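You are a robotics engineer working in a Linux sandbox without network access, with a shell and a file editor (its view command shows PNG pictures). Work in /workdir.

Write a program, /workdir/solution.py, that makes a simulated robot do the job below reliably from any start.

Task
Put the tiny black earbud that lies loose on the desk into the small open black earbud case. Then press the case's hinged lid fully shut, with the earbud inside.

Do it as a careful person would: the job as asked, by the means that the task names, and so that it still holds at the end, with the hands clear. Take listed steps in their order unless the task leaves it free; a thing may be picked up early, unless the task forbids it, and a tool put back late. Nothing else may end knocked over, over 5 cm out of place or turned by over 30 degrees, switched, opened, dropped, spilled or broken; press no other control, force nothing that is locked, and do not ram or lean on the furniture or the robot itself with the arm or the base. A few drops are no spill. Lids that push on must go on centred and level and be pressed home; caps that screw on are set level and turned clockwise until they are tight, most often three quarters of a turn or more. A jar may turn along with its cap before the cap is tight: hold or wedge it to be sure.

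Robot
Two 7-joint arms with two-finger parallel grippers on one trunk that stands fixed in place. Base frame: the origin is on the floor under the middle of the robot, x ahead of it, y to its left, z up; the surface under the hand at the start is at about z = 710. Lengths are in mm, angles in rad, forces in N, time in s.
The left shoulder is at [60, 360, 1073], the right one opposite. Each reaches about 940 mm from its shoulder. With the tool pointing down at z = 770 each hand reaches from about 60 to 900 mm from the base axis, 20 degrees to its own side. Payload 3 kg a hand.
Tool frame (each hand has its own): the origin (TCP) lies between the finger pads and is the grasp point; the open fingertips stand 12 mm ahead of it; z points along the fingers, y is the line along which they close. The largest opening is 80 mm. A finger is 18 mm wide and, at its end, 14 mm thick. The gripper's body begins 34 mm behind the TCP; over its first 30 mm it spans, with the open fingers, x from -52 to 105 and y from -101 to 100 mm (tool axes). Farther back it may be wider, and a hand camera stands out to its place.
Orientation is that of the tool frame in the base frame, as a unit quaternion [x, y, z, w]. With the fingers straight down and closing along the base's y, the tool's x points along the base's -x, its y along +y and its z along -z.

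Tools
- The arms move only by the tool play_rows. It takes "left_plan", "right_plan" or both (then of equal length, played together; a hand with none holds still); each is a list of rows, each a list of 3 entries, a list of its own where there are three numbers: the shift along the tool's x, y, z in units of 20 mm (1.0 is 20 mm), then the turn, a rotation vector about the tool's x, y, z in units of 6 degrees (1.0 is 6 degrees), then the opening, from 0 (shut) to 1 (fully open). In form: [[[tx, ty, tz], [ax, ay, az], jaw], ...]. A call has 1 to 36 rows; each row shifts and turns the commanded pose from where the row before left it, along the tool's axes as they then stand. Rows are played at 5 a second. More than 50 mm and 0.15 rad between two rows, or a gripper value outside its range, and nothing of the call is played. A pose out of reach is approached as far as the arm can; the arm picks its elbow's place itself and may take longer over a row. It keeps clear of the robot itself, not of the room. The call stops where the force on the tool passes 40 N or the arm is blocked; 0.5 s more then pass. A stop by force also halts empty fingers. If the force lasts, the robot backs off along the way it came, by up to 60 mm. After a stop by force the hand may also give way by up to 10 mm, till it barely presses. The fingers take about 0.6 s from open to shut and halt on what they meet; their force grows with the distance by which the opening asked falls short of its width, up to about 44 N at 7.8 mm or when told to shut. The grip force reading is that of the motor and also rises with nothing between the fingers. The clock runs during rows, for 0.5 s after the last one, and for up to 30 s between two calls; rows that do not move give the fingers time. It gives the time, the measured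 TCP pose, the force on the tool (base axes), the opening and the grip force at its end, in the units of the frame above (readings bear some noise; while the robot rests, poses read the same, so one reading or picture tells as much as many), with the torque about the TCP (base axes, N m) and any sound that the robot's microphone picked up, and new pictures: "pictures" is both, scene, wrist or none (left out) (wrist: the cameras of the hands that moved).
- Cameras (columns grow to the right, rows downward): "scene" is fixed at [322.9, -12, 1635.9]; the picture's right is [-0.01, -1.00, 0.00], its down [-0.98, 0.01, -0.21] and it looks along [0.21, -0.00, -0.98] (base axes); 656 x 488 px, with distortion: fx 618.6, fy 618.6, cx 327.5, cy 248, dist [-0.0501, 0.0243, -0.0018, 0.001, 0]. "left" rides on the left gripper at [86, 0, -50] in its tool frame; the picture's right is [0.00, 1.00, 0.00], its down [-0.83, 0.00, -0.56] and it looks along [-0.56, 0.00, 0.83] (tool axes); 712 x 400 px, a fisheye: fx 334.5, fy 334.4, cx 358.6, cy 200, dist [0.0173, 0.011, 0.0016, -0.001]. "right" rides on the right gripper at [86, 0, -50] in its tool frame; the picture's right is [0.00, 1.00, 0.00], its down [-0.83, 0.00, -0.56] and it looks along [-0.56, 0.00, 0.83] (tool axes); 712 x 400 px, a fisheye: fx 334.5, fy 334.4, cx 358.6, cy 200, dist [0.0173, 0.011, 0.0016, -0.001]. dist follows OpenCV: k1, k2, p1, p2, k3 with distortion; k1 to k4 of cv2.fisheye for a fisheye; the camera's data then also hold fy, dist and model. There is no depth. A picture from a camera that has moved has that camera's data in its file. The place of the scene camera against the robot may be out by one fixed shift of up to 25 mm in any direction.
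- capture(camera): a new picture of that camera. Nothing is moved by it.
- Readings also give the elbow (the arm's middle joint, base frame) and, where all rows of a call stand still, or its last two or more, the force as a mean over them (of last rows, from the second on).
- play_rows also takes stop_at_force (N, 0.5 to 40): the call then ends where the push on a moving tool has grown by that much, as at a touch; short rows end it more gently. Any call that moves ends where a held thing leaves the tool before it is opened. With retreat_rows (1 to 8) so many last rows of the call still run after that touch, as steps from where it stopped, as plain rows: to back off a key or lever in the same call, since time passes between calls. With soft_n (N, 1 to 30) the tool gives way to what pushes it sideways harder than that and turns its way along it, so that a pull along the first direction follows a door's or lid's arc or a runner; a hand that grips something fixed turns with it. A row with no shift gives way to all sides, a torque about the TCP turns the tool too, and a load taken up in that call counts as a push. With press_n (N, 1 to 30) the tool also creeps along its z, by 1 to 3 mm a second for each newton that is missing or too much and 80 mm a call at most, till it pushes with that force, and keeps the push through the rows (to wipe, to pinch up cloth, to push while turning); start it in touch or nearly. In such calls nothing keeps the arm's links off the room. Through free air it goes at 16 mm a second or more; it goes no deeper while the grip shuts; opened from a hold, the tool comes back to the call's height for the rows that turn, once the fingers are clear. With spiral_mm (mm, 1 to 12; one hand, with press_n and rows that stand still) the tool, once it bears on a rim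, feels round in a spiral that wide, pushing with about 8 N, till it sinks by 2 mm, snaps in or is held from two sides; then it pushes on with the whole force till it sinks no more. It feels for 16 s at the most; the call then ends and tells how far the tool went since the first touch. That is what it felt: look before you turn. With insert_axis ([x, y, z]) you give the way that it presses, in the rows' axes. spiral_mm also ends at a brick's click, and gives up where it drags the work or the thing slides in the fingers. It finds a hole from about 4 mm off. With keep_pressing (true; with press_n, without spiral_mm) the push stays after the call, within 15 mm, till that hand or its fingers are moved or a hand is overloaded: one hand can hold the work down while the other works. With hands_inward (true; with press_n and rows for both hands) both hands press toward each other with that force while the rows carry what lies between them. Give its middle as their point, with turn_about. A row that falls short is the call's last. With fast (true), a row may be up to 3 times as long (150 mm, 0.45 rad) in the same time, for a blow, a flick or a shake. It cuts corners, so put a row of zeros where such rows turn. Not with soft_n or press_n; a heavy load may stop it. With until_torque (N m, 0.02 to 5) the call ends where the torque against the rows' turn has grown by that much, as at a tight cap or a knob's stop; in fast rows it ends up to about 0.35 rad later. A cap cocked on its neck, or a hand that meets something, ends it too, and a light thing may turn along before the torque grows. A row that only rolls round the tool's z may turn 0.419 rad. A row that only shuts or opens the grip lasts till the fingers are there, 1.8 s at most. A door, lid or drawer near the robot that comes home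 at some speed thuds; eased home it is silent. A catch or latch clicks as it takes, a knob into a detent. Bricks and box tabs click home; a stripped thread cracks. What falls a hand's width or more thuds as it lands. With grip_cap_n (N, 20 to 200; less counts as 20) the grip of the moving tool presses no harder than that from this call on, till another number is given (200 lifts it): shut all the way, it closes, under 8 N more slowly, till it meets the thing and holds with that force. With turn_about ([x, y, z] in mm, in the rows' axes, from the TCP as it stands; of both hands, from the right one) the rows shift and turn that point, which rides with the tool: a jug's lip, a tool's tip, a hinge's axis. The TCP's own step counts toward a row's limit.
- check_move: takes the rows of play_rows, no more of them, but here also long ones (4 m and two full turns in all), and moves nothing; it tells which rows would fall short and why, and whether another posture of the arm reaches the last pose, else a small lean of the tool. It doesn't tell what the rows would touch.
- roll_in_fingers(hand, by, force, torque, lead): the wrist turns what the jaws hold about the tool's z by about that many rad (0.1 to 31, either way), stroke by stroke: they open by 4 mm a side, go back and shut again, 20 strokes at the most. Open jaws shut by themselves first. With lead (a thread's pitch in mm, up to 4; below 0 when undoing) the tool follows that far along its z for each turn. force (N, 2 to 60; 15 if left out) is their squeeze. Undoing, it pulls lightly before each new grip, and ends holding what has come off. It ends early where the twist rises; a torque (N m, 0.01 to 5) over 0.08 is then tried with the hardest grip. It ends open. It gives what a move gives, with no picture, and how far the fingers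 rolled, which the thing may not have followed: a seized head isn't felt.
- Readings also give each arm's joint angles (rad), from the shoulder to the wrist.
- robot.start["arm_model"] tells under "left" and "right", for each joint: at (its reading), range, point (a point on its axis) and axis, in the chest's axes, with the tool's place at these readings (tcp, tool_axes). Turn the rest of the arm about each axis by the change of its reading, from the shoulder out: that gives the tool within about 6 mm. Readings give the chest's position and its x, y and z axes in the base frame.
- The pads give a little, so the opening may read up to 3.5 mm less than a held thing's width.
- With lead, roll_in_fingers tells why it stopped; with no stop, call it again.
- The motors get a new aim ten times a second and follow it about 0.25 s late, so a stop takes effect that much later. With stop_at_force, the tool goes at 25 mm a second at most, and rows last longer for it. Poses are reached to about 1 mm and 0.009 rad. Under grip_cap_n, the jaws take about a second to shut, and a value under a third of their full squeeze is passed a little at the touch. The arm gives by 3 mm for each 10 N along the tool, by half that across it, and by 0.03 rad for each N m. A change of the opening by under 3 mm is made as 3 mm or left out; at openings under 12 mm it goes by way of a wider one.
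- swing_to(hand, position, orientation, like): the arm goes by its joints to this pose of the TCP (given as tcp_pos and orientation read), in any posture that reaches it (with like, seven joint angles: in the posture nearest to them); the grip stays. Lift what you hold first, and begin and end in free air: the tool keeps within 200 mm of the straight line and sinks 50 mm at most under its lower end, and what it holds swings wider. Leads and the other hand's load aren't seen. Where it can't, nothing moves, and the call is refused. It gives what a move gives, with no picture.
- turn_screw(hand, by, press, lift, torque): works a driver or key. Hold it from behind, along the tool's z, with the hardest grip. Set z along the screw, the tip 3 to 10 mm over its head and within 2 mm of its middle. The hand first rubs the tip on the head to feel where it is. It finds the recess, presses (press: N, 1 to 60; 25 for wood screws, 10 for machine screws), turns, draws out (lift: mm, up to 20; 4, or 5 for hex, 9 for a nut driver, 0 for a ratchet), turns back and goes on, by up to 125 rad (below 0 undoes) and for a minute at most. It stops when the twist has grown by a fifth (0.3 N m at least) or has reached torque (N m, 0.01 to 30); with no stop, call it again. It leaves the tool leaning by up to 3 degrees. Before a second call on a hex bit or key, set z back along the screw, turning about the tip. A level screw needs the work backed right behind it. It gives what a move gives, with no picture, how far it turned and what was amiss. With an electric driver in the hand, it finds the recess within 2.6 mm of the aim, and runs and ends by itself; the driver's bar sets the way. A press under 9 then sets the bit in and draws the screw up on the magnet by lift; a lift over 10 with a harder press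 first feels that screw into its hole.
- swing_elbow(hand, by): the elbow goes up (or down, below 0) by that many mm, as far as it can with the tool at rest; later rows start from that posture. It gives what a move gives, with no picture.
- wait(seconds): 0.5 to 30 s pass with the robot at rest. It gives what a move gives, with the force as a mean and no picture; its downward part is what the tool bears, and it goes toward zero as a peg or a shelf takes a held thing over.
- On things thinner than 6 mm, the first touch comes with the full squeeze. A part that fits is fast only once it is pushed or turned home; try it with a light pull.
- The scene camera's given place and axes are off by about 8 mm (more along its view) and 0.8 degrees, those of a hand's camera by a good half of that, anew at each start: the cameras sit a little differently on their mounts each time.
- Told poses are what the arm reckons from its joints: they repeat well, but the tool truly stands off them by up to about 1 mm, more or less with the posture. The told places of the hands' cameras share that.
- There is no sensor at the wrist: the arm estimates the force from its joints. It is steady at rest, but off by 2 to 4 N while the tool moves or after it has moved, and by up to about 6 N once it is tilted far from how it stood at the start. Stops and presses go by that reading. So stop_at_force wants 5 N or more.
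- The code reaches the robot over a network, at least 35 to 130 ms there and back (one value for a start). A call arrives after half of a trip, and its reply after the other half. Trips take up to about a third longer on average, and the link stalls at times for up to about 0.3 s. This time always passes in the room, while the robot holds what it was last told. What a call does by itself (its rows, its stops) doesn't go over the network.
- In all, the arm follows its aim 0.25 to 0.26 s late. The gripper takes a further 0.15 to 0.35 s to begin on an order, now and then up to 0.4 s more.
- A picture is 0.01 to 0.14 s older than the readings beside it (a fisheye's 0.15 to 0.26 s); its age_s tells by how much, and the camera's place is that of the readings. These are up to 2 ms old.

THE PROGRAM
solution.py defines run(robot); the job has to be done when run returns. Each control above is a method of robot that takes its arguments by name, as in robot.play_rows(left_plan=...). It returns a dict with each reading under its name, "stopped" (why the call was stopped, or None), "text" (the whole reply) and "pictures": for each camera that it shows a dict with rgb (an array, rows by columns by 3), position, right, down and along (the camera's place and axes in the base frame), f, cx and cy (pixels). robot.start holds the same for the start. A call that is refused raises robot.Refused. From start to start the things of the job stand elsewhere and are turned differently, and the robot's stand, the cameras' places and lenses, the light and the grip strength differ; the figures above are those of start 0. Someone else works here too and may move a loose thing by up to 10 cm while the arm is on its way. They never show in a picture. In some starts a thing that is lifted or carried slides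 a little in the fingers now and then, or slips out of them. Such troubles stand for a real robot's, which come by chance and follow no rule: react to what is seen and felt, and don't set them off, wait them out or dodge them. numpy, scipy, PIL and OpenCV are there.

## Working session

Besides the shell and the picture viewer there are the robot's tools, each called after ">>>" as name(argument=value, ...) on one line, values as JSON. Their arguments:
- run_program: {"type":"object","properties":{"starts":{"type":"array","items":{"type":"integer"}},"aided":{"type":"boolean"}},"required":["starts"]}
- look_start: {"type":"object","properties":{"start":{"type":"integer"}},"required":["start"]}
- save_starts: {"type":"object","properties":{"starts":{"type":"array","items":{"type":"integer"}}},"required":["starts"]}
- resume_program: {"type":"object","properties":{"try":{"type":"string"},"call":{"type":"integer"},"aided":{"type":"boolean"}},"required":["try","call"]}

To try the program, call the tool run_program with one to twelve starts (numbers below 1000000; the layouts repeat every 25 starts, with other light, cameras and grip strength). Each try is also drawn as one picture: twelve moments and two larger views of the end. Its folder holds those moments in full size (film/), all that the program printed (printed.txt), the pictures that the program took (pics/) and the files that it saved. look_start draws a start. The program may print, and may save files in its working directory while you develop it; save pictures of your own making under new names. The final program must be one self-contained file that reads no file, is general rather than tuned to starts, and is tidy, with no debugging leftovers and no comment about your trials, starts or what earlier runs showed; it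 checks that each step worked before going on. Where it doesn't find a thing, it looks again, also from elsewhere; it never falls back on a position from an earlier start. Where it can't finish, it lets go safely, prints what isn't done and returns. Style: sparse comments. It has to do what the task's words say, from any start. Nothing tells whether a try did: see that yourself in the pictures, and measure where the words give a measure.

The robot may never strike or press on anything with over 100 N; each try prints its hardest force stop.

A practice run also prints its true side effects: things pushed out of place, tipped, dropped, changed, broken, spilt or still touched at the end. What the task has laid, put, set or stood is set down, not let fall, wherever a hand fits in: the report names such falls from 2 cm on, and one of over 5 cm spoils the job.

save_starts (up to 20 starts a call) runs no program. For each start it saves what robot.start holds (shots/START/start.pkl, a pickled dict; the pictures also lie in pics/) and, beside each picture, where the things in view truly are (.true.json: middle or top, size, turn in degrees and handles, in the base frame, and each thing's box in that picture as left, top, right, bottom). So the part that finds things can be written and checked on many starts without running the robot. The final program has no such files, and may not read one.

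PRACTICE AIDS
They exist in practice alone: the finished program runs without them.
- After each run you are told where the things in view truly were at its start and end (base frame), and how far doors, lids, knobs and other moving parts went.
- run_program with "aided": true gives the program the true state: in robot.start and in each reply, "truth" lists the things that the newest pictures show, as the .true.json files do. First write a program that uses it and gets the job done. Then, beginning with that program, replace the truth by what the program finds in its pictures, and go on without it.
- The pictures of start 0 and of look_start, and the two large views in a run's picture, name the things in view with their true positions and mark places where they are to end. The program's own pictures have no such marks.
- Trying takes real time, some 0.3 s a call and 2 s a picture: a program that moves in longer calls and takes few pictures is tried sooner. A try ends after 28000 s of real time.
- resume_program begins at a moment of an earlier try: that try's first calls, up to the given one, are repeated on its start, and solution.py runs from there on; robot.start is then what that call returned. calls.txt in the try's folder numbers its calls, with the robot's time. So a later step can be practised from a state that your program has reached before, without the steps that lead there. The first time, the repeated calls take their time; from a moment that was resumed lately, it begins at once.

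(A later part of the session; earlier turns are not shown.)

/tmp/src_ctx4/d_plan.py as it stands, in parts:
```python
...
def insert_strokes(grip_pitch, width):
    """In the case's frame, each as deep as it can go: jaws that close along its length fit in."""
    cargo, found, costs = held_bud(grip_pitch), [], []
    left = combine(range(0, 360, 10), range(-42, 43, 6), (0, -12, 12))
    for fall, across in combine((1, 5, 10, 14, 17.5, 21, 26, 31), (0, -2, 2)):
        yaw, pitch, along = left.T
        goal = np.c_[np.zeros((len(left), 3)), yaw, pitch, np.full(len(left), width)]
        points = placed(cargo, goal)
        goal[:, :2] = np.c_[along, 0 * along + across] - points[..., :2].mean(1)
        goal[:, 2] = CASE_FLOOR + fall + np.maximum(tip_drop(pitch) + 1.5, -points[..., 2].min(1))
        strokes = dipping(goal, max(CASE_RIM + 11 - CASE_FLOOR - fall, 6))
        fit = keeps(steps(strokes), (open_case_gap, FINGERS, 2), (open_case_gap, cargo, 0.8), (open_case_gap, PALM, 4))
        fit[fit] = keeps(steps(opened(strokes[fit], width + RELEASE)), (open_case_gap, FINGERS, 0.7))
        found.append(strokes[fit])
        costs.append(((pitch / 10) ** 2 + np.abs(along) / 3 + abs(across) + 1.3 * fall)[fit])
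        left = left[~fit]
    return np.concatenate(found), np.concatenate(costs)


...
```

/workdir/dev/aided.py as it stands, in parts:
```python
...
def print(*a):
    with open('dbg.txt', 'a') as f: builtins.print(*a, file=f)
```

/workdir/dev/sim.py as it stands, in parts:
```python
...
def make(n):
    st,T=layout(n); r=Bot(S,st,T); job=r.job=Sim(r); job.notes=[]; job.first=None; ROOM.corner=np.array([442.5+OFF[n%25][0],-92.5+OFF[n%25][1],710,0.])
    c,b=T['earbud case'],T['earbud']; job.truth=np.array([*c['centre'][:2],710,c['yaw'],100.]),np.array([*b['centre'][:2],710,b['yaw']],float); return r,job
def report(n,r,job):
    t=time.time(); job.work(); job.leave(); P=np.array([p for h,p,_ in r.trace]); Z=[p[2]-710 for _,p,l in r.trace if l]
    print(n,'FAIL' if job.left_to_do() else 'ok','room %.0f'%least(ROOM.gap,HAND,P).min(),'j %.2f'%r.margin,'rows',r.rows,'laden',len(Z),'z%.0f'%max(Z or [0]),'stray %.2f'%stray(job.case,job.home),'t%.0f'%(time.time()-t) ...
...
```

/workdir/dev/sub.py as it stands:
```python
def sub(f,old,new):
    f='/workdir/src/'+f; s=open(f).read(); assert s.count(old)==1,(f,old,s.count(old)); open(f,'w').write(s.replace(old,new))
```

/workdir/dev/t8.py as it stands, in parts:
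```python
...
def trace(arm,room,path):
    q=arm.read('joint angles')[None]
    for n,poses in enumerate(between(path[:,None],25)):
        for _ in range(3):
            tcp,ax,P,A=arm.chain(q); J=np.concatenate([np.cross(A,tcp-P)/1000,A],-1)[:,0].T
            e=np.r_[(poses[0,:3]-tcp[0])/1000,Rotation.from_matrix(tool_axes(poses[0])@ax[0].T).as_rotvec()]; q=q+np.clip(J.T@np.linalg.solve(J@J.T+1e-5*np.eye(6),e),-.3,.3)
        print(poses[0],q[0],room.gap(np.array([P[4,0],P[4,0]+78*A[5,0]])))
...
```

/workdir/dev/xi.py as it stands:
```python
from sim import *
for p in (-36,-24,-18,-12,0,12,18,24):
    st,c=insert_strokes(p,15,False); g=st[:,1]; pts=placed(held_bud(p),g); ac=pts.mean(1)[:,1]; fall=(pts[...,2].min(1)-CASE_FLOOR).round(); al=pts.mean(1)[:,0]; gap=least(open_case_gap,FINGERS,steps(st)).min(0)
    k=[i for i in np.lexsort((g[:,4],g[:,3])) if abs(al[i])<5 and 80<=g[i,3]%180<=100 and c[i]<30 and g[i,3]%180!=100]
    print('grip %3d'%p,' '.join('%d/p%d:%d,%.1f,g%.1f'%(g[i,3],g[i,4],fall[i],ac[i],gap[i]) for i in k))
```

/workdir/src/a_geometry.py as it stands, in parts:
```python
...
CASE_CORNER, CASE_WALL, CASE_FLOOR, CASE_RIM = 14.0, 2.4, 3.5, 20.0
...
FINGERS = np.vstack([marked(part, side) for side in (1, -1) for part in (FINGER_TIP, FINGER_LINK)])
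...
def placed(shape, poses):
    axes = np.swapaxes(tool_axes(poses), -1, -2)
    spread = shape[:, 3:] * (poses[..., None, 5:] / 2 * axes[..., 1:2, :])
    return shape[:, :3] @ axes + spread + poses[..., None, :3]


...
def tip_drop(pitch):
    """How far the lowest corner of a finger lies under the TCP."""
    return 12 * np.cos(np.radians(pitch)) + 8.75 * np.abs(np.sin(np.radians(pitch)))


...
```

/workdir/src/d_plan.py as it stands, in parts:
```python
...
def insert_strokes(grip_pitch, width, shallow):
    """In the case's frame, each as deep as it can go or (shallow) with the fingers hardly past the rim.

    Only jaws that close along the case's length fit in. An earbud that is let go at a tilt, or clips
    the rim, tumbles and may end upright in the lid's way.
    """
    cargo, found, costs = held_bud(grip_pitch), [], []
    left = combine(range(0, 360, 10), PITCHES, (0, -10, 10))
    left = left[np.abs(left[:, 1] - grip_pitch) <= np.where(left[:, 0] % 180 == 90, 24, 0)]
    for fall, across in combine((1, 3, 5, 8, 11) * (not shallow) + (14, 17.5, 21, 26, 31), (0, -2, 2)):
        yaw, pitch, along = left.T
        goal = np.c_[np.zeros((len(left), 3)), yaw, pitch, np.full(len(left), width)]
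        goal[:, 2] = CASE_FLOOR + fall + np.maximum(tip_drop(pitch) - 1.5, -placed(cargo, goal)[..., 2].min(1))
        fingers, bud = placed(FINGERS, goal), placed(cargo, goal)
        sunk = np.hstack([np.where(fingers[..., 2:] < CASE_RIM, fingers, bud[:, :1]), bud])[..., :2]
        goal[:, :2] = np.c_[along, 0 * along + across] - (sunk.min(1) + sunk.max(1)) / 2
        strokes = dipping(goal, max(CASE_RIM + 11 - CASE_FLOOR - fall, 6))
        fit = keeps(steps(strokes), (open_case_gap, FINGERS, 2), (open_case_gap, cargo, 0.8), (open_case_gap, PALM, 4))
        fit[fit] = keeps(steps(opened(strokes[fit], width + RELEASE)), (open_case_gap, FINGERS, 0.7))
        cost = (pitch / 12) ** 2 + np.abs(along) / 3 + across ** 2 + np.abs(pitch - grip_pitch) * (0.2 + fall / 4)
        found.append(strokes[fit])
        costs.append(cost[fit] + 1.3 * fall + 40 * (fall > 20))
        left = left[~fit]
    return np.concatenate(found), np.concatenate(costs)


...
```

```bash
cd /workdir; cat src/a_geometry.py; cat dev/sim.py
```

```text
"""Put the loose earbud into its open case, then press the lid shut.

Lengths are in mm and angles in degrees. The place of a thing is [x, y, z, yaw], with the lid's
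angle added for the case. A hand pose is [x, y, z, yaw, pitch, opening].
"""
import functools

import cv2
import numpy as np
from scipy import ndimage, optimize, sparse, spatial
from scipy.spatial.transform import Rotation

DESK = 710.0
MAT = 4.0

CASE_HALF = np.array([32.65, 17.65])
CASE_CORNER, CASE_WALL, CASE_FLOOR, CASE_RIM = 14.0, 2.4, 3.5, 20.0
HINGE = np.array([0.0, 17.2, CASE_RIM])
LID, LID_LENGTH, LID_OPEN = 12.3, 36.0, 100.0
UPRIGHT, LEANING = 58, 48  # a lid that stands steeper than the first is drawn over to the second
BUD_RADIUS, BUD_HEIGHT = 9.0, 12.0

PITCHES = np.arange(-48, 49, 6)
RELEASE = 5.0  # the jaws open by this much to let go inside the case
ROOMY, TIGHT, GRAZING = 22.0, 7.0, 3.0  # distances from the furniture: wanted, usual least, last resort

SPAN = np.array([1, 1, 1, 2.7, 3, 0.3])
REGRIP, BARRED = 35, 1e6  # costs, as the planner counts them
RANDOM = np.random.default_rng(0)


class Retry(Exception):
    """A step did not work; look again and start it anew."""


class OutOfReach(Retry):
    """The working hand has no safe way to do a step."""


# ---------------------------------------------------------------- geometry

def unit(v):
    return v / np.linalg.norm(v, axis=-1, keepdims=True)


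def wrap(angle, period=360):
    return (angle + period / 2) % period - period / 2


def combine(*choices):
    return np.stack(np.meshgrid(*choices, indexing="ij"), -1).reshape(-1, len(choices)).astype(float)


def heading(angle):
    return np.stack([np.cos(np.radians(angle)), np.sin(np.radians(angle))], -1)


def turn(axis, angle):
    c, s = heading(angle)
    return np.array([[c, -s, 0], [s, c, 0], [0, 0, 1]] if axis == "z" else [[1, 0, 0], [0, c, -s], [0, s, c]])


def to_world(points, place):
    return points @ turn("z", place[3]).T + place[:3]


def to_local(points, place):
    return (points - place[:3]) @ turn("z", place[3])


def attach(poses, place):
    """Poses given in a thing's frame, in the base frame."""
    return np.concatenate([to_world(poses[..., :3], place), poses[..., 3:] + [place[3], 0, 0]], -1)


def tool_axes(pose):
    yaw, pitch = np.radians(pose[..., 3]), np.radians(pose[..., 4])
    c, s, level, lean = np.cos(yaw), np.sin(yaw), np.cos(pitch), np.sin(pitch)
    columns = ([-c * level, -s * level, lean], [-s, c, 0 * c], [-c * lean, -s * lean, -level])
    return np.stack([np.stack(column, -1) for column in columns], -1)


def shifted(poses, by):
    return poses + np.concatenate([by, np.zeros_like(by)], -1)


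def raised(poses, by):
    return poses + [0, 0, by, 0, 0, 0]


def opened(poses, opening):
    return poses * [1, 1, 1, 1, 1, 0] + [0, 0, 0, 0, 0, opening]


def span(a, b):
    """About how far the hand's outer parts go between two poses."""
    return np.linalg.norm((b - a) * SPAN, axis=-1)


def between(path, step):
    """Evenly spaced poses along the path or paths, without the first."""
    legs = [np.linspace(a, b, int(span(a, b).max(initial=0) // step) + 2)[1:] for a, b in zip(path[:-1], path[1:])]
    return np.concatenate([np.asarray(path)[:0], *legs])


def box_points(low, high, step):
    points = combine(*(np.linspace(a, b, int((b - a) / step) + 2) for a, b in zip(low, high)))
    return points[((points == low) | (points == high)).any(1)]


def circle(radius, z, count):
    angle = np.linspace(0, 2 * np.pi, count, endpoint=False)
    return np.c_[radius * np.cos(angle), radius * np.sin(angle), np.full(count, z)]


def box_gap(points, low, high, corner=0.0):
    """Signed distance from a box whose upright edges are rounded."""
    x, y, z = np.moveaxis(np.maximum(np.subtract(low, points), np.subtract(points, high)), -1, 0)
    return edge_gap(edge_gap(x + corner, y + corner) - corner, z)


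def rod_gap(points, a, b, radius, far_radius=None):
    length = np.linalg.norm(np.subtract(b, a))
    offset = points - a
    along = offset @ np.subtract(b, a) / length
    across = np.sqrt(np.maximum((offset ** 2).sum(-1) - along ** 2, 0))
    across -= np.interp(along, [0, length], [radius, far_radius or radius])
    return edge_gap(across, np.maximum(-along, along - length))


def edge_gap(a, b):
    return np.hypot(np.maximum(a, 0), np.maximum(b, 0)) + np.minimum(np.maximum(a, b), 0)


def lid_gap(points, case):
    shut = (to_local(points, case) - HINGE) @ turn("x", -case[4]) + HINGE
    return box_gap(shut, [-CASE_HALF[0], HINGE[1] - LID_LENGTH, CASE_RIM], [*CASE_HALF, CASE_RIM + LID], CASE_CORNER)


def case_gap(points, case):
    gap = np.linalg.norm(points - case[:3], axis=-1) - 75
    near = gap < 30
    local, inner = to_local(points[near], case), CASE_HALF - CASE_WALL
    body = np.maximum(box_gap(local, [*-CASE_HALF, 0], [*CASE_HALF, CASE_RIM], CASE_CORNER),
                      -box_gap(local, [*-inner, CASE_FLOOR], [*inner, 99], CASE_CORNER - CASE_WALL))
    gap[near] = np.minimum(body, lid_gap(points[near], case))
    return gap


def bud_gap(points, bud):
    return rod_gap(points, bud[:3], bud[:3] + [0, 0, BUD_HEIGHT], BUD_RADIUS)


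# ---------------------------------------------------------------- the hand's shape, in the tool frame

def marked(points, side):
    """Points with a fourth entry: 1 or -1 on a finger, 0 where they don't move with the jaws."""
    return np.c_[points * [1, side or 1, 1], np.full(len(points), side)]


FINGER_TIP = box_points([-8.75, 0, -4.6], [8.75, 14.3, 12], 4.5)
FINGER_LINK = np.array([(x, 12 + out * 10 + y, -4.6 - back) for x, y, back, out in
                        ((x, y, back, min(back / 16.4, 1)) for x, y, back in
                         box_points([-10.5, -4, 3], [10.5, 4.5, 29], 7))])
FINGERS = np.vstack([marked(part, side) for side in (1, -1) for part in (FINGER_TIP, FINGER_LINK)])
TIP_SKIN = np.vstack([marked(box_points([-8.75, 0, -4.6], [8.75, 14.3, 12], 0.8), side) for side in (1, -1)])
WRIST_BULGE = np.array([(x * (1 + (y + 26) / 210), y, z) for x, y, z in box_points([-42, -91, -158], [42, -26, -110], 22)])
PALM = marked(np.vstack([
    box_points([-22, -103, -118], [22, 102, -34], 17),
    box_points([-53, -17, -85], [-30, 17, -47], 18),
    box_points([72, -15, -85], [106, 15, -50], 18),
    WRIST_BULGE,
    np.linspace([25, 0, -103], [75, 0, -80], 5),
    circle(33, -95, 10),
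    *(circle(46, z, 14) for z in range(-110, -300, -22))]), 0)
HAND = np.vstack([FINGERS, PALM])
LINK_RADIUS = 59.0
CAMERA, SIGHT = np.array([86, 0, -50]), np.array([-0.56, 0, 0.83])


def placed(shape, poses):
    axes = np.swapaxes(tool_axes(poses), -1, -2)
    spread = shape[:, 3:] * (poses[..., None, 5:] / 2 * axes[..., 1:2, :])
    return shape[:, :3] @ axes + spread + poses[..., None, :3]


def least(gap, shape, poses):
    """The smallest gap of any point of the shape, for each pose."""
    flat = poses.reshape(-1, 6)
    gaps = [gap(placed(shape, flat[i:i + 200])).min(1) for i in range(0, len(flat), 200)]
    return np.concatenate(gaps or [[]]).reshape(poses.shape[:-1])


def tip_drop(pitch):
    """How far the lowest corner of a finger lies under the TCP."""
    return 12 * np.cos(np.radians(pitch)) + 8.75 * np.abs(np.sin(np.radians(pitch)))


def held_bud(pitch):
    """The earbud's points in the tool frame after a grip at that pitch."""
    points = np.vstack([circle(BUD_RADIUS - inset, z, 8) for z, inset in ((0, 2), (3, 0.5), (9, 0.5), (BUD_HEIGHT, 2))])
    return marked((points - [0, 0, 1.5 + tip_drop(pitch)]) @ tool_axes(np.array([0, 0, 0, 0, pitch])), 0)


# ---------------------------------------------------------------- the workstation

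class Room:
    """The desk and what stands on it, laid out from the near left corner of its mat."""

    FRONT, LEFT, MAT_DEPTH = -4.5, 397.5, 338.5
    MIC = np.array([121.5, 216.5, 149.5])
    MIC_AXIS = np.array([-0.385, -0.894, -0.232])
    CELL, FIRST_CELL = 8.0, np.array([-400, -480, -10])

    def __init__(self, corner):
        self.corner = corner
        cells = np.moveaxis(np.indices((135, 150, 85)), 0, -1) * self.CELL + self.FIRST_CELL
        self.field = np.array([self.furniture(layer) for layer in cells], np.float32)

    def furniture(self, p):
        mic, axis = self.MIC, self.MIC_AXIS
        return np.min([
            rod_gap(p, mic + 77 * axis, mic - 65 * axis, 28),
            rod_gap(p, mic - 60 * axis, mic - 130 * axis, 20),
            rod_gap(p, [157, 310, 178], [258, 357, 174], 19),  # the microphone's boom
            rod_gap(p, [33, 325, 90], [248, 352, 115], 15),
            rod_gap(p, [33, 325, 0], [33, 325, 110], 20),
            rod_gap(p, [248, 352, 90], [248, 352, 195], 20),
            box_gap(p, [-18, 285, -20], [65, 361, 20]),
            rod_gap(p, [318.5, 98.5, 0], [318.5, 98.5, 172], 30, 40),  # tumbler
            box_gap(p, [160, 385, -20], [255, 570, 192]),  # headset
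            box_gap(p, [2, -600, -20], [228, -162, 28]),  # keyboard
            box_gap(p, [342, -900, -20], [800, 22, 165]),  # phone, monitors and their riser
            box_gap(p, [362, -900, -20], [800, 152, 100]),
            box_gap(p, [447, -900, 220], [800, 158, 700]),
            box_gap(p, [455, 220, -20], [800, 370, 280])], 0)  # lamp

    def gap(self, points):
        cells = np.moveaxis((to_local(points, self.corner) - self.FIRST_CELL) / self.CELL, -1, 0)
        return ndimage.map_coordinates(self.field, cells, order=1, mode="nearest", prefilter=False)

    def mat_gap(self, points):
        return box_gap(to_local(points, self.corner), [0, -900, -400], [self.MAT_DEPTH, 0, MAT], 8)

    def ground_gap(self, points):
        """Distance from the desk top, the mat and the robot's own shelf."""
        gap = points[..., 2] - DESK
        low = gap < 60
        desk = edge_gap(gap[low], -3 - self.from_edge(points[low]))
        shelf = box_gap(points[low], [-500, -900, 0], [185, 900, 742])
        gap[low] = np.min([desk, self.mat_gap(points[low]), shelf], 0)
        return gap

    def sky(self, places):
        """How much room there is above the places."""
        return self.gap(places[:, None, :3] + np.outer([70, 110, 150, 190], [0, 0, 1])).min(1)

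    def bay(self, sky=62):
        """Points of the bare desk with that much room above them."""
        points = to_world(combine(range(40, 180, 10), range(45, 200, 10), [0]), self.corner)
        return points[self.sky(points) > sky]

    def from_mat_edge(self, points):
        return np.abs(self.mat_gap(points * [1, 1, 0] + [0, 0, DESK - 200]))

    def level(self, points):
        return DESK + MAT * (self.mat_gap(points * [1, 1, 0] + [0, 0, DESK]) < 0)

    def from_edge(self, points):
        local = to_local(points, self.corner)
        return np.minimum(local[..., 0] - self.FRONT, self.LEFT - local[..., 1])

"""Offline run of the job on a kinematic stand-in: python sim.py 0 1 2 ..."""
from fake import *
import itertools
OFF={0:(0,0),1:(0,0),2:(-50,-50),3:(0,50),4:(50,-50),5:(300,0),6:(0,50),7:(0,50),8:(50,0),9:(-100,0),10:(-50,0),11:(0,0),12:(-50,-50),13:(-50,50),14:(-250,-50),15:(-100,-100),16:(100,0),17:(-200,0),18:(0,50),19:(-200,100),20:(0,50),21:(-200,0),22:(-50,50),23:(0,0),24:(0,-50)}
S=load(['src/a_geometry.py','src/b_vision.py','src/c_arm.py','src/d_plan.py','src/e_job.py']); globals().update({k:v for k,v in S.items() if k not in('load','__name__')})
np.set_printoptions(suppress=True,precision=1,linewidth=200)
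ROOM=Room(np.zeros(4)); S['askew']=lambda *a:0
class Bot(Fake):
    def play_rows(s,left_plan=None,right_plan=None,**kw):
        h='left' if left_plan else 'right'; a=s.arms[h]; p,R=s.pose[h]; q=np.array([s.state[h+'_joint angles']],float)
        for t,w,jaw in left_plan or right_plan:
            assert np.linalg.norm(t)*20<=50 and np.radians(np.linalg.norm(w)*6)<=.15,(t,w)
            s.rows+=1; p=p+R@t*20; R=R@Rot.from_rotvec(np.array(w)*6,degrees=True).as_matrix()
            for _ in range(3):
                tcp,ax,P,A=a.chain(q); J=np.concatenate([np.cross(A,tcp-P)/1000,A],-1)[:,0].T
                q=q+np.linalg.pinv(J)@np.r_[(p-tcp[0])/1000,Rot.from_matrix(R@ax[0].T).as_rotvec()]
            s.margin=min(s.margin,np.minimum(q-a.limits[:,0],a.limits[:,1]-q).min())
            width=jaw*80 or (s.held if s.job.arm.squeezing else 0); s.state[h+'_width']=width
            s.trace.append((h,np.r_[p,np.degrees(np.arctan2(-R[0,1],R[1,1])),np.degrees(np.arctan2(R[2,0],-R[2,2])),width],s.job.grip is not None))
        s.pose[h]=p,R; s.state.update({h+'_tcp_pos':p,h+'_orientation':Rot.from_matrix(R).as_quat(),h+'_joint angles':q[0]})
        return dict(s.reply(),text='heard: click' if s.job.case is not None and s.job.case[4]<=UPRIGHT else '')
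class Sim(Job):
    def find_desk(s):
        for arm in s.arms: arm.move(arm.home,step=35)
        s.arm.move(s.FIRST_LOOKS[0],step=35); s.room=ROOM
    def calibrate(s):
        if not s.arm.calibrated:
            list(itertools.islice(s.tour(s.overviews()),2)); s.arm.calibrated=True; s.search(None)
    def look(s): return None
    def search(s,views):
        if s.bud is not None and s.picks: s.bud[3]=s.bud[3]
        if s.case is None: s.case,s.bud=s.truth; s.home=s.case.copy() if s.first is None else s.first
        if s.hunch==1: s.stowed=True
        s.unsure=set()
    def confirm(s,thing): return np.zeros(3)
    def feel(s,pose): return 0.
    def lay_down(s): s.notes.append('LAY'); return Job.lay_down(s)
    def approach(s,what,thing,*a):
        s.robot.held=35 if 'back' in what else 15
        r=Job.approach(s,what,thing,*a); g=r[0][1]; name=what.split()[0]
        room=least(s.room.gap,HAND,between(r[0],5)).min()
        s.notes.append('%s%s[p%.0f r%.0f%s]'%(name,'L'*(s.arm.side=='left'),g[4],room,' fall%.0f tilt%.0f ac%.0f y%.0f'%(placed(held_bud(s.grip[0]),g)[:,2].min()-s.case[2]-CASE_FLOOR,g[4]-s.grip[0],to_local(placed(held_bud(s.grip[0]),g).mean(0),s.case)[1],wrap(g[3]-s.case[3])) if what=='put the earbud in' else ' o%.0f d%.0f'%(g[5],wrap(g[3]-s.bud[3],90)) if name=='grip' else ' %.0fmm'%np.linalg.norm(r[0][2,:2]-g[:2]) if name=='draw' else ''))
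        return r
def make(n):
    st,T=layout(n); r=Bot(S,st,T); job=r.job=Sim(r); job.notes=[]; job.first=None; ROOM.corner=np.array([442.5+OFF[n%25][0],-92.5+OFF[n%25][1],710,0.])
    c,b=T['earbud case'],T['earbud']; job.truth=np.array([*c['centre'][:2],710,c['yaw'],100.]),np.array([*b['centre'][:2],710,b['yaw']],float); return r,job
def report(n,r,job):
    t=time.time(); job.work(); job.leave(); P=np.array([p for h,p,_ in r.trace]); Z=[p[2]-710 for _,p,l in r.trace if l]
    print(n,'FAIL' if job.left_to_do() else 'ok','room %.0f'%least(ROOM.gap,HAND,P).min(),'j %.2f'%r.margin,'rows',r.rows,'laden',len(Z),'z%.0f'%max(Z or [0]),'stray %.2f'%stray(job.case,job.home),'t%.0f'%(time.time()-t),*job.notes,flush=True)
if __name__=='__main__':
    for n in map(int,sys.argv[1:]): report(n,*make(n))
```

```bash
cd /workdir/dev; export OMP_NUM_THREADS=1; echo "current (bbox)"; python xi.py
python - <<'E'
from sub import sub
sub('d_plan.py','''        goal[:, 2] = CASE_FLOOR + fall + np.maximum(tip_drop(pitch) - 1.5, -placed(cargo, goal)[..., 2].min(1))
        fingers, bud = placed(FINGERS, goal), placed(cargo, goal)
        sunk = np.hstack([np.where(fingers[..., 2:] < CASE_RIM, fingers, bud[:, :1]), bud])[..., :2]
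        goal[:, :2] = np.c_[along, 0 * along + across] - (sunk.min(1) + sunk.max(1)) / 2
''','''        points = placed(cargo, goal)
        goal[:, :2] = np.c_[along, 0 * along + across] - points[..., :2].mean(1)
        goal[:, 2] = CASE_FLOOR + fall + np.maximum(tip_drop(pitch) - 1.5, -points[..., 2].min(1))
''')
E
echo "v5 (mean, margin 2)"; python xi.py
sed -i 's/(open_case_gap, FINGERS, 2), (open_case_gap, cargo, 0.8)/(open_case_gap, FINGERS, 2.8), (open_case_gap, cargo, 0.8)/' ../src/d_plan.py
echo "mean, margin 2.8"; python xi.py
```

```text
current (bbox)
grip -36 80/p-36:11,-2.0,g2.6 90/p-36:8,-0.0,g3.3 90/p-30:8,-0.0,g2.5 90/p-18:3,-3.1,g2.6 90/p-12:1,-3.1,g2.6
grip -24 80/p-24:11,-2.0,g3.1 90/p-30:3,0.2,g2.0 90/p-24:3,-0.2,g2.0 90/p-18:1,-2.2,g3.5 90/p-12:1,-2.1,g3.6 90/p-6:1,-2.0,g3.6 270/p-24:18,-0.0,g3.6 270/p0:3,1.9,g3.7
grip -18 80/p-18:14,-0.0,g2.3 90/p-30:1,1.1,g2.0 90/p-24:1,0.7,g2.2 90/p-18:1,0.2,g2.4 90/p-12:1,-1.6,g3.7 90/p-6:1,-1.5,g4.1 260/p-18:17,-2.0,g3.5 270/p-18:14,0.0,g4.4 270/p0:1,-0.6,g2.3 270/p6:1,1.6,g3.5
grip -12 80/p-12:14,0.7,g2.3 90/p-30:1,1.9,g2.0 90/p-24:1,-0.5,g2.2 90/p-18:1,-0.8,g2.6 90/p-12:1,-1.2,g2.5 90/p-6:1,-1.1,g3.9 90/p0:5,-2.8,g4.8 260/p-12:14,-0.7,g2.6 270/p-12:11,3.3,g3.7 270/p0:1,-1.2,g2.9 270/p6:1,1.1,g3.8 270/p12:1,1.7,g3.4
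grip   0 80/p0:11,-0.0,g2.8 90/p-18:3,0.5,g3.2 90/p-12:1,0.4,g2.1 90/p-6:1,0.2,g2.3 90/p0:8,-2.0,g3.8 260/p0:11,0.0,g2.8 270/p0:8,-2.0,g3.8 270/p6:1,0.2,g2.3 270/p12:1,0.4,g2.1 270/p18:3,0.5,g3.2
grip  12 80/p12:14,-0.7,g2.6 90/p-12:1,1.7,g3.4 90/p-6:1,1.1,g3.8 90/p0:1,-1.2,g2.9 90/p12:11,3.3,g3.7 260/p12:14,0.7,g2.3 270/p0:5,-2.8,g4.8 270/p6:1,-1.1,g3.9 270/p12:1,-1.2,g2.5 270/p18:1,-0.8,g2.6 270/p24:1,-0.5,g2.2 270/p30:1,1.9,g2.0
grip  18 80/p18:17,-2.0,g3.5 90/p-6:1,1.6,g3.5 90/p0:1,-0.6,g2.3 90/p18:14,-0.0,g4.4 260/p18:14,0.0,g2.3 270/p6:1,-1.5,g4.1 270/p12:1,-1.6,g3.7 270/p18:1,0.2,g2.4 270/p24:1,0.7,g2.2 270/p30:1,1.1,g2.0
grip  24 90/p0:3,1.9,g3.7 90/p24:18,-0.0,g3.6 260/p24:11,-2.0,g3.1 270/p6:1,-2.0,g3.6 270/p12:1,-2.1,g3.6 270/p18:1,-2.2,g3.5 270/p24:3,-0.2,g2.0 270/p30:3,0.2,g2.0
v5 (mean, margin 2)
grip -36 80/p-36:11,-2.0,g2.6 90/p-36:8,-0.0,g3.3 90/p-30:8,-0.0,g2.5
grip -24 80/p-24:11,-2.0,g3.1 90/p-30:3,-0.0,g2.2 90/p-24:8,-2.0,g3.7 90/p-18:1,-2.0,g3.5 90/p-12:1,-2.0,g3.5 90/p-6:1,-2.0,g3.6 270/p-24:18,0.0,g3.6
grip -18 80/p-18:14,-0.0,g2.3 90/p-30:3,0.0,g2.8 90/p-24:1,0.0,g2.7 90/p-18:1,0.0,g2.5 90/p-12:1,0.0,g2.6 90/p-6:1,-2.0,g4.6 260/p-18:17,-2.0,g3.5 270/p-18:14,0.0,g4.4 270/p0:1,-0.0,g2.9 270/p6:1,2.0,g3.7
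grip -12 80/p-12:11,-2.0,g2.5 90/p-30:1,-0.0,g2.0 90/p-24:1,-0.0,g2.6 90/p-18:1,-0.0,g2.6 90/p-12:1,-0.0,g2.5 90/p-6:1,-0.0,g3.7 260/p-12:14,0.0,g2.5 270/p-12:14,0.0,g3.6 270/p0:1,-2.0,g2.1 270/p6:1,-0.0,g2.9 270/p12:1,-0.0,g2.1
grip   0 80/p0:11,-0.0,g2.8 90/p-18:3,-0.0,g3.2 90/p-12:1,-0.0,g2.1 90/p-6:1,-0.0,g2.3 90/p0:8,-2.0,g3.8 260/p0:11,0.0,g2.8 270/p0:8,-2.0,g3.8 270/p6:1,0.0,g2.3 270/p12:1,-0.0,g2.1 270/p18:3,-0.0,g3.2
grip  12 80/p12:14,0.0,g2.5 90/p-12:1,-0.0,g2.1 90/p-6:1,-0.0,g2.9 90/p0:1,-2.0,g2.1 90/p12:14,0.0,g3.6 260/p12:11,-2.0,g2.5 270/p6:1,0.0,g3.7 270/p12:1,-0.0,g2.5 270/p18:1,-0.0,g2.6 270/p24:1,-0.0,g2.6 270/p30:1,-0.0,g2.0
grip  18 80/p18:17,-2.0,g3.5 90/p-6:1,2.0,g3.7 90/p0:1,-0.0,g2.9 90/p18:14,-0.0,g4.4 260/p18:14,0.0,g2.3 270/p6:1,-2.0,g4.6 270/p12:1,0.0,g2.6 270/p18:1,0.0,g2.5 270/p24:1,0.0,g2.7 270/p30:3,0.0,g2.8
grip  24 90/p24:18,-0.0,g3.6 260/p24:11,-2.0,g3.1 270/p6:1,-2.0,g3.6 270/p12:1,-2.0,g3.5 270/p18:1,-2.0,g3.5 270/p24:8,-2.0,g3.7 270/p30:3,-0.0,g2.2
mean, margin 2.8
grip -36 90/p-36:8,-0.0,g3.3
grip -24 80/p-24:11,-2.0,g3.1 90/p-24:8,-2.0,g3.7 90/p-18:1,-2.0,g3.5 90/p-12:1,-2.0,g3.5 90/p-6:1,-2.0,g3.6 270/p-24:18,0.0,g3.6
grip -18 80/p-18:14,-2.0,g3.5 90/p-30:3,0.0,g2.8 90/p-24:5,-2.0,g3.0 90/p-18:3,-2.0,g3.2 90/p-12:1,-2.0,g3.7 90/p-6:1,-2.0,g4.6 260/p-18:17,-2.0,g3.5 270/p-18:14,0.0,g4.4 270/p0:1,-0.0,g2.9 270/p6:1,2.0,g3.7
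grip -12 80/p-12:18,-0.0,g3.6 90/p-24:3,-0.0,g3.3 90/p-18:3,-0.0,g3.5 90/p-12:3,-0.0,g3.6 90/p-6:1,-0.0,g3.7 260/p-12:18,0.0,g3.7 270/p-12:14,0.0,g3.6 270/p0:5,-0.0,g3.9 270/p6:1,-0.0,g3.0 270/p12:1,2.0,g3.7
grip   0 90/p-18:3,-0.0,g3.2 90/p-12:3,-0.0,g3.8 90/p-6:3,-0.0,g4.3 90/p0:8,-2.0,g3.8 270/p0:8,-2.0,g3.8 270/p6:3,0.0,g4.3 270/p12:3,-0.0,g3.8 270/p18:3,-0.0,g3.2
grip  12 80/p12:18,0.0,g3.7 90/p-12:1,2.0,g3.7 90/p-6:1,-0.0,g3.0 90/p0:5,-0.0,g3.9 90/p12:14,0.0,g3.6 260/p12:18,-0.0,g3.6 270/p6:1,0.0,g3.7 270/p12:3,-0.0,g3.6 270/p18:3,-0.0,g3.5 270/p24:3,-0.0,g3.3
grip  18 80/p18:17,-2.0,g3.5 90/p-6:1,2.0,g3.7 90/p0:1,-0.0,g2.9 90/p18:14,-0.0,g4.4 260/p18:14,-2.0,g3.5 270/p6:1,-2.0,g4.6 270/p12:1,-2.0,g3.7 270/p18:3,-2.0,g3.2 270/p24:5,-2.0,g3.0 270/p30:3,0.0,g2.8
grip  24 90/p24:18,-0.0,g3.6 260/p24:11,-2.0,g3.1 270/p6:1,-2.0,g3.6 270/p12:1,-2.0,g3.5 270/p18:1,-2.0,g3.5 270/p24:8,-2.0,g3.7
```

```bash
cd /workdir/dev; export OMP_NUM_THREADS=1; (python sim.py $(seq 0 2 24) > /tmp/sa.txt 2>&1 &) ; python sim.py $(seq 1 2 23) > /tmp/sb.txt 2>&1; sleep 45; cat /tmp/sa.txt /tmp/sb.txt | sort -n
```

```text
Still running in the background as job /tmp/bash_jobs.1000/ef408d90222b (pid 12684).
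```

```bash
cat /tmp/sa.txt /tmp/sb.txt | sort -n; pgrep -af sim.py
```

```text
0 ok room 17 j 0.34 rows 264 laden 21 z47 stray 0.00 t15 grip[p-18 r17 o46 d-11] put[p-18 r27 fall14 tilt0 ac-0 y-90] shut[p0 r23] shut[p-18 r25]
Not done: the hand is not drawn back.
Trying again: the case is nowhere to be seen.
Trying again: the case is nowhere to be seen.
Trying again: the case is nowhere to be seen.
Trying again: the case is nowhere to be seen.
Trying again: the case is nowhere to be seen.
Trying again: the case is nowhere to be seen.
Trying again: the case is nowhere to be seen.
Trying again: the case is nowhere to be seen.
Trying again: the case is nowhere to be seen.
Trying again: the case is nowhere to be seen.
Trying again: the case is nowhere to be seen.
Trying again: the case is nowhere to be seen.
Trying again: the case is nowhere to be seen.
Trying again: the case is nowhere to be seen.
Trying again: the case is nowhere to be seen.
Trying again: the case is nowhere to be seen.
Trying again: the case is nowhere to be seen.
Trying again: the case is nowhere to be seen.
1 ok room 16 j 0.20 rows 464 laden 31 z47 stray 0.70 t96 draw[p48 r16 105mm] grip[p-18 r65 o46 d3] put[p-18 r26 fall14 tilt0 ac0 y-90] shut[p0 r25] shut[p0 r28] put[p30 r16]
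2 ok room 14 j 0.15 rows 398 laden 39 z53 stray 0.52 t41 draw[p-30 r23 60mm] grip[p-30 r19 o80 d10] put[p-30 r14 fall11 tilt0 ac-2 y80] shut[p0 r26] shut[p0 r26] put[p6 r20]
3 ok room 18 j 0.36 rows 398 laden 32 z82 stray 0.00 t26 draw[p24 r25 75mm] grip[p-24 r62 o46 d0] put[p-24 r20 fall18 tilt0 ac0 y-90] shut[p-24 r23] shut[p-18 r22] put[p-24 r26]
4 ok room 13 j 0.25 rows 360 laden 34 z79 stray 0.45 t20 draw[p24 r22 30mm] grip[p-18 r23 o46 d7] put[p-18 r19 fall14 tilt0 ac-0 y-90] shut[p24 r23] shut[p0 r28]
5 ok room 2 j 0.31 rows 487 laden 40 z52 stray 0.52 t29 draw[p42 r33 75mm] gripL[p-30 r2 o80 d-21] putL[p-24 r19 fall18 tilt6 ac0 y-90] shutL[p-12 r27] shutL[p0 r35] putL[p-36 r30]
6 ok room 22 j 0.29 rows 260 laden 22 z48 stray 0.00 t4 grip[p-18 r60 o46 d0] put[p-30 r30 fall3 tilt-12 ac-0 y90] shut[p-30 r23] shut[p0 r22]
7 ok room 5 j 0.33 rows 354 laden 68 z50 stray 0.00 t26 grip[p6 r7 o80 d-26] put[p6 r38 fall3 tilt0 ac0 y-90] shut[p0 r27] shut[p0 r33]
8 ok room 10 j 0.37 rows 405 laden 25 z47 stray 0.70 t61 draw[p-30 r11 90mm] grip[p-24 r25 o46 d3] put[p-24 r25 fall18 tilt0 ac-0 y-90] shut[p18 r23] shut[p0 r22] put[p-24 r9]
9 ok room 14 j 0.33 rows 285 laden 29 z49 stray 0.00 t8 grip[p-24 r14 o64 d10] put[p-24 r21 fall18 tilt0 ac-0 y-90] shut[p-18 r24] shut[p-24 r20]
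10 ok room 21 j 0.18 rows 263 laden 24 z47 stray 0.00 t6 grip[p-18 r64 o46 d8] put[p-18 r28 fall3 tilt0 ac-2 y90] shut[p-42 r23] shut[p-18 r23]
12 ok room 18 j 0.31 rows 277 laden 24 z48 stray 0.00 t8 grip[p-12 r22 o46 d1] put[p-12 r24 fall14 tilt0 ac-0 y-90] shut[p0 r26] shut[p0 r30]
14 ok room 13 j 0.15 rows 420 laden 47 z50 stray 0.52 t36 draw[p6 r20 60mm] grip[p6 r29 o46 d31] put[p-18 r16 fall1 tilt-24 ac2 y90] shut[p0 r21] shut[p0 r25] put[p6 r24]
16 FAIL room 18 j -237.05 rows 276 laden 65 z54 stray 1.98 t292 draw[p-48 r20 105mm] grip[p-12 r23 o46 d-6] put[p-24 r28 fall3 tilt-12 ac-0 y90]
18 ok room 14 j 0.30 rows 456 laden 63 z53 stray 0.52 t52 draw[p-36 r24 105mm] grip[p12 r21 o64 d19] put[p12 r16 fall18 tilt0 ac-0 y80] shut[p-12 r25] shut[p-24 r23] put[p-24 r19]
20 ok room 3 j 0.31 rows 461 laden 34 z50 stray 0.70 t85 draw[p-18 r22 30mm] draw[p48 r6 105mm] grip[p-18 r34 o46 d3] put[p-18 r27 fall14 tilt0 ac0 y-90] shut[p0 r23] shut[p-18 r24] put[p-24 r12]
22 ok room 16 j 0.27 rows 371 laden 35 z47 stray 0.70 t40 draw[p-30 r23 60mm] grip[p-18 r28 o46 d0] put[p-18 r18 fall3 tilt0 ac-2 y90] shut[p-36 r22] shut[p-30 r22] put[p-24 r24]
24 ok room 24 j 0.33 rows 260 laden 31 z48 stray 0.00 t9 grip[p-24 r26 o64 d25] put[p-18 r69 fall1 tilt6 ac-2 y90] shut[p0 r35] shut[p0 r28]
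```

```bash
cd /workdir/dev; export OMP_NUM_THREADS=1; cat /tmp/sb.txt; cat > xq.py <<'E'
from sim import *
n=int(sys.argv[1]); r,job=make(n)
orig=r.play_rows
def pr(**kw):
    out=orig(**kw); h=job.arm.side
    print(job.notes[-1:] , len(kw.get('right_plan') or kw.get('left_plan')), r.trace[-1][1], np.round(r.state[h+'_joint angles'],2).tolist(), '%.2f'%r.margin, flush=True)
    if r.margin<-1: sys.exit()
    return out
r.play_rows=pr
report(n,r,job)
E
timeout 400 python xq.py 16
```

```text
1 ok room 16 j 0.20 rows 464 laden 31 z47 stray 0.70 t96 draw[p48 r16 105mm] grip[p-18 r65 o46 d3] put[p-18 r26 fall14 tilt0 ac0 y-90] shut[p0 r25] shut[p0 r28] put[p30 r16]
3 ok room 18 j 0.36 rows 398 laden 32 z82 stray 0.00 t26 draw[p24 r25 75mm] grip[p-24 r62 o46 d0] put[p-24 r20 fall18 tilt0 ac0 y-90] shut[p-24 r23] shut[p-18 r22] put[p-24 r26]
5 ok room 2 j 0.31 rows 487 laden 40 z52 stray 0.52 t29 draw[p42 r33 75mm] gripL[p-30 r2 o80 d-21] putL[p-24 r19 fall18 tilt6 ac0 y-90] shutL[p-12 r27] shutL[p0 r35] putL[p-36 r30]
7 ok room 5 j 0.33 rows 354 laden 68 z50 stray 0.00 t26 grip[p6 r7 o80 d-26] put[p6 r38 fall3 tilt0 ac0 y-90] shut[p0 r27] shut[p0 r33]
9 ok room 14 j 0.33 rows 285 laden 29 z49 stray 0.00 t8 grip[p-24 r14 o64 d10] put[p-24 r21 fall18 tilt0 ac-0 y-90] shut[p-18 r24] shut[p-24 r20]
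[] 11 [ 390. -440. 1080.   -0.    0.   80.] [-0.04, -0.68, -0.18, 2.67, -0.12, 1.15, -0.13] 0.37
[] 6 [ 390.  440. 1080.    0.    0.   80.] [-0.04, -0.68, -0.18, 2.67, -0.12, 1.15, -0.13] 0.37
[] 12 [ 420. -150. 1090.   90.   20.   80.] [0.5, -0.29, 0.14, 2.31, -0.25, 1.33, -0.86] 0.37
[] 18 [ 629.3   17.5 1022.2   -0.    20.    44. ] [0.49, 0.7, 0.07, 1.13, 0.13, 1.61, 0.53] 0.37
[] 14 [672.5 -55.7 925.6  90.   -0.   10. ] [0.25, 0.58, 0.25, 1.64, -0.17, 0.94, -1.01] 0.37
[] 24 [585.8  65.8 751.5 -23.  -48.   80. ] [1.73, 1.39, -0.99, 1.79, 0.44, 0.35, 1.32] 0.34
[] 2 [585.8  65.8 751.5 -23.  -48.   80. ] [1.73, 1.39, -0.99, 1.79, 0.44, 0.35, 1.32] 0.34
['draw[p-48 r20 105mm]'] 4 [602.1  58.9 735.5 -23.  -48.   80. ] [1.67, 1.43, -0.98, 1.74, 0.44, 0.34, 1.32] 0.30
['draw[p-48 r20 105mm]'] 19 [534.9 -26.  751.5 -23.  -48.   80. ] [1.83, 1.26, -0.93, 2.17, 0.5, 0.11, 1.25] 0.30
['draw[p-48 r20 105mm]'] 8 [548.4  38.8 813.8 -23.   -8.   60. ] [1.31, 0.73, -0.62, 1.92, 0.49, 0.59, 0.82] 0.30
['draw[p-48 r20 105mm]'] 33 [690.  -16.  755.1 168.  -12.   46. ] [0.32, 1.08, 0.23, 1.2, -0.08, 1.04, -2.44] 0.30
['draw[p-48 r20 105mm]'] 2 [690.  -16.  755.1 168.  -12.   46. ] [0.32, 1.08, 0.23, 1.2, -0.08, 1.04, -2.44] 0.30
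['grip[p-12 r23 o46 d-6]'] 5 [690.  -16.  725.1 168.  -12.   46. ] [0.33, 1.15, 0.22, 1.16, -0.09, 1.02, -2.45] 0.30
['grip[p-12 r23 o46 d-6]'] 10 [690.  -16.  725.1 168.  -12.   15. ] [0.33, 1.15, 0.22, 1.16, -0.09, 1.02, -2.45] 0.30
['grip[p-12 r23 o46 d-6]'] 5 [690.  -16.  755.1 168.  -12.   15. ] [0.32, 1.08, 0.23, 1.2, -0.08, 1.04, -2.44] 0.30
['grip[p-12 r23 o46 d-6]'] 32 [569.3  30.7 757.2 -26.2 -24.   15. ] [1.62, 1.16, -0.91, 1.86, 0.88, 0.51, 0.78] 0.30
['grip[p-12 r23 o46 d-6]'] 2 [569.3  30.7 757.2 -26.2 -24.   15. ] [1.62, 1.16, -0.91, 1.86, 0.88, 0.51, 0.78] 0.30
['put[p-24 r28 fall3 tilt-12 ac-0 y90]'] 5 [579.1  25.9 732.7 -26.2 -24.   15. ] [1.57, 1.2, -0.87, 1.81, 0.9, 0.49, 0.77] 0.30
['put[p-24 r28 fall3 tilt-12 ac-0 y90]'] 5 [579.1  25.9 732.7 -26.2 -24.   20. ] [1.57, 1.2, -0.87, 1.81, 0.9, 0.49, 0.77] 0.30
['put[p-24 r28 fall3 tilt-12 ac-0 y90]'] 5 [569.3  30.7 757.2 -26.2 -24.   20. ] [1.62, 1.16, -0.91, 1.86, 0.88, 0.51, 0.78] 0.30
['put[p-24 r28 fall3 tilt-12 ac-0 y90]'] 5 [541.2  44.5 810.4 -26.2 -13.   60. ] [1.64, 0.96, -0.94, 1.91, 0.85, 0.69, 0.72] 0.30
['put[p-24 r28 fall3 tilt-12 ac-0 y90]'] 12 [592.2  11.7 795.9  53.8 -24.    0. ] [0.86, 0.68, -0.19, 1.95, 1.13, 0.22, -1.27] 0.30
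['put[p-24 r28 fall3 tilt-12 ac-0 y90]'] 2 [592.2  11.7 795.9  53.8 -24.    0. ] [0.86, 0.68, -0.19, 1.95, 1.13, 0.22, -1.27] 0.30
['shut[p-24 r23]'] 6 [592.2  11.7 777.2  53.8 -24.    0. ] [0.84, 0.73, -0.15, 1.93, 1.17, 0.2, -1.32] 0.30
['shut[p-24 r23]'] 35 [563.4  25.9 774.5  53.8 -24.    0. ] [0.86, 0.71, -0.11, 1.97, 1.21, 0.14, -1.33] 0.30
['shut[p-24 r23]'] 3 [563.7  25.7 787.9  53.8 -24.    0. ] [0.88, 0.68, -0.14, 1.99, 1.18, 0.16, -1.29] 0.30
['shut[p-24 r23]'] 4 [560.   -3.4 813.8  53.8  -8.   60. ] [1.14, 0.64, -0.51, 2.02, 0.71, 0.51, -0.82] 0.30
['shut[p-24 r23]'] 6 [601.5  16.6 789.1  63.8 -30.    0. ] [0.65, 0.7, 0.01, 1.9, 1.29, 0.22, -1.69] 0.30
['shut[p-24 r23]'] 2 [601.5  16.6 789.1  63.8 -30.    0. ] [0.65, 0.7, 0.01, 1.9, 1.29, 0.22, -1.69] 0.30
['shut[p-30 r23]'] 33 [584.5  25.  754.6  63.8 -30.    0. ] [0.63, 0.78, 0.09, 1.86, 1.42, 0.16, -1.82] 0.30
['shut[p-30 r23]'] 5 [585.3  24.6 781.1  63.8 -30.    0. ] [0.65, 0.71, 0.05, 1.91, 1.35, 0.18, -1.73] 0.30
['shut[p-30 r23]'] 5 [565.3  -6.5 813.8  63.8  -8.   60. ] [1.05, 0.62, -0.43, 2.01, 0.65, 0.51, -0.97] 0.30
['shut[p-30 r23]'] 7 [556.6  -8.7 764.1  51.8 -42.   58. ] [0.53, 0.69, 0.11, 1.94, 2.5, 0.23, -2.77] 0.30
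['shut[p-30 r23]'] 2 [556.6  -8.7 764.1  51.8 -42.   58. ] [0.53, 0.69, 0.11, 1.94, 2.5, 0.23, -2.77] 0.30
['put[p-42 r21]'] 8 [576.8  17.  727.8  51.8 -42.   58. ] [0.57, 0.84, 0.1, 1.77, 2.5, 0.21, -2.76] 0.30
['put[p-42 r21]'] 10 [576.8  17.  727.8  51.8 -42.   35. ] [0.57, 0.84, 0.1, 1.77, 2.5, 0.21, -2.76] 0.30
['put[p-42 r21]'] 16 [588.1 104.5 735.8  45.  -42.   35. ] [0.77, 0.99, 0.0, 1.44, 2.7, 0.02, -2.71] 0.16
['put[p-42 r21]'] 3 [588.1 104.5 727.8  45.  -42.   35. ] [0.78, 1.0, -0.01, 1.43, 2.71, 0.03, -2.71] 0.16
['put[p-42 r21]'] 5 [588.1 104.5 727.8  45.  -42.   58. ] [0.78, 1.0, -0.01, 1.43, 2.71, 0.03, -2.71] 0.16
['put[p-42 r21]'] 8 [565.   81.3 764.1  45.  -42.   58. ] [0.8, 0.84, -0.04, 1.64, 2.75, 0.08, -2.74] 0.12
['put[p-42 r21]'] 20 [ 672.5 -266.2  906.3   90.   -30.    10. ] [-0.21, 0.45, 0.27, 1.95, 0.57, 0.82, -1.94] 0.12
['put[p-42 r21]'] 22 [ 390. -440. 1080.   -0.    0.   80.] [-0.49, -0.69, 0.23, 2.67, 0.16, 1.15, -0.38] 0.12
16 ok room 18 j 0.12 rows 441 laden 49 z51 stray 0.70 t81 draw[p-48 r20 105mm] grip[p-12 r23 o46 d-6] put[p-24 r28 fall3 tilt-12 ac-0 y90] shut[p-24 r23] shut[p-30 r23] put[p-42 r21]
```

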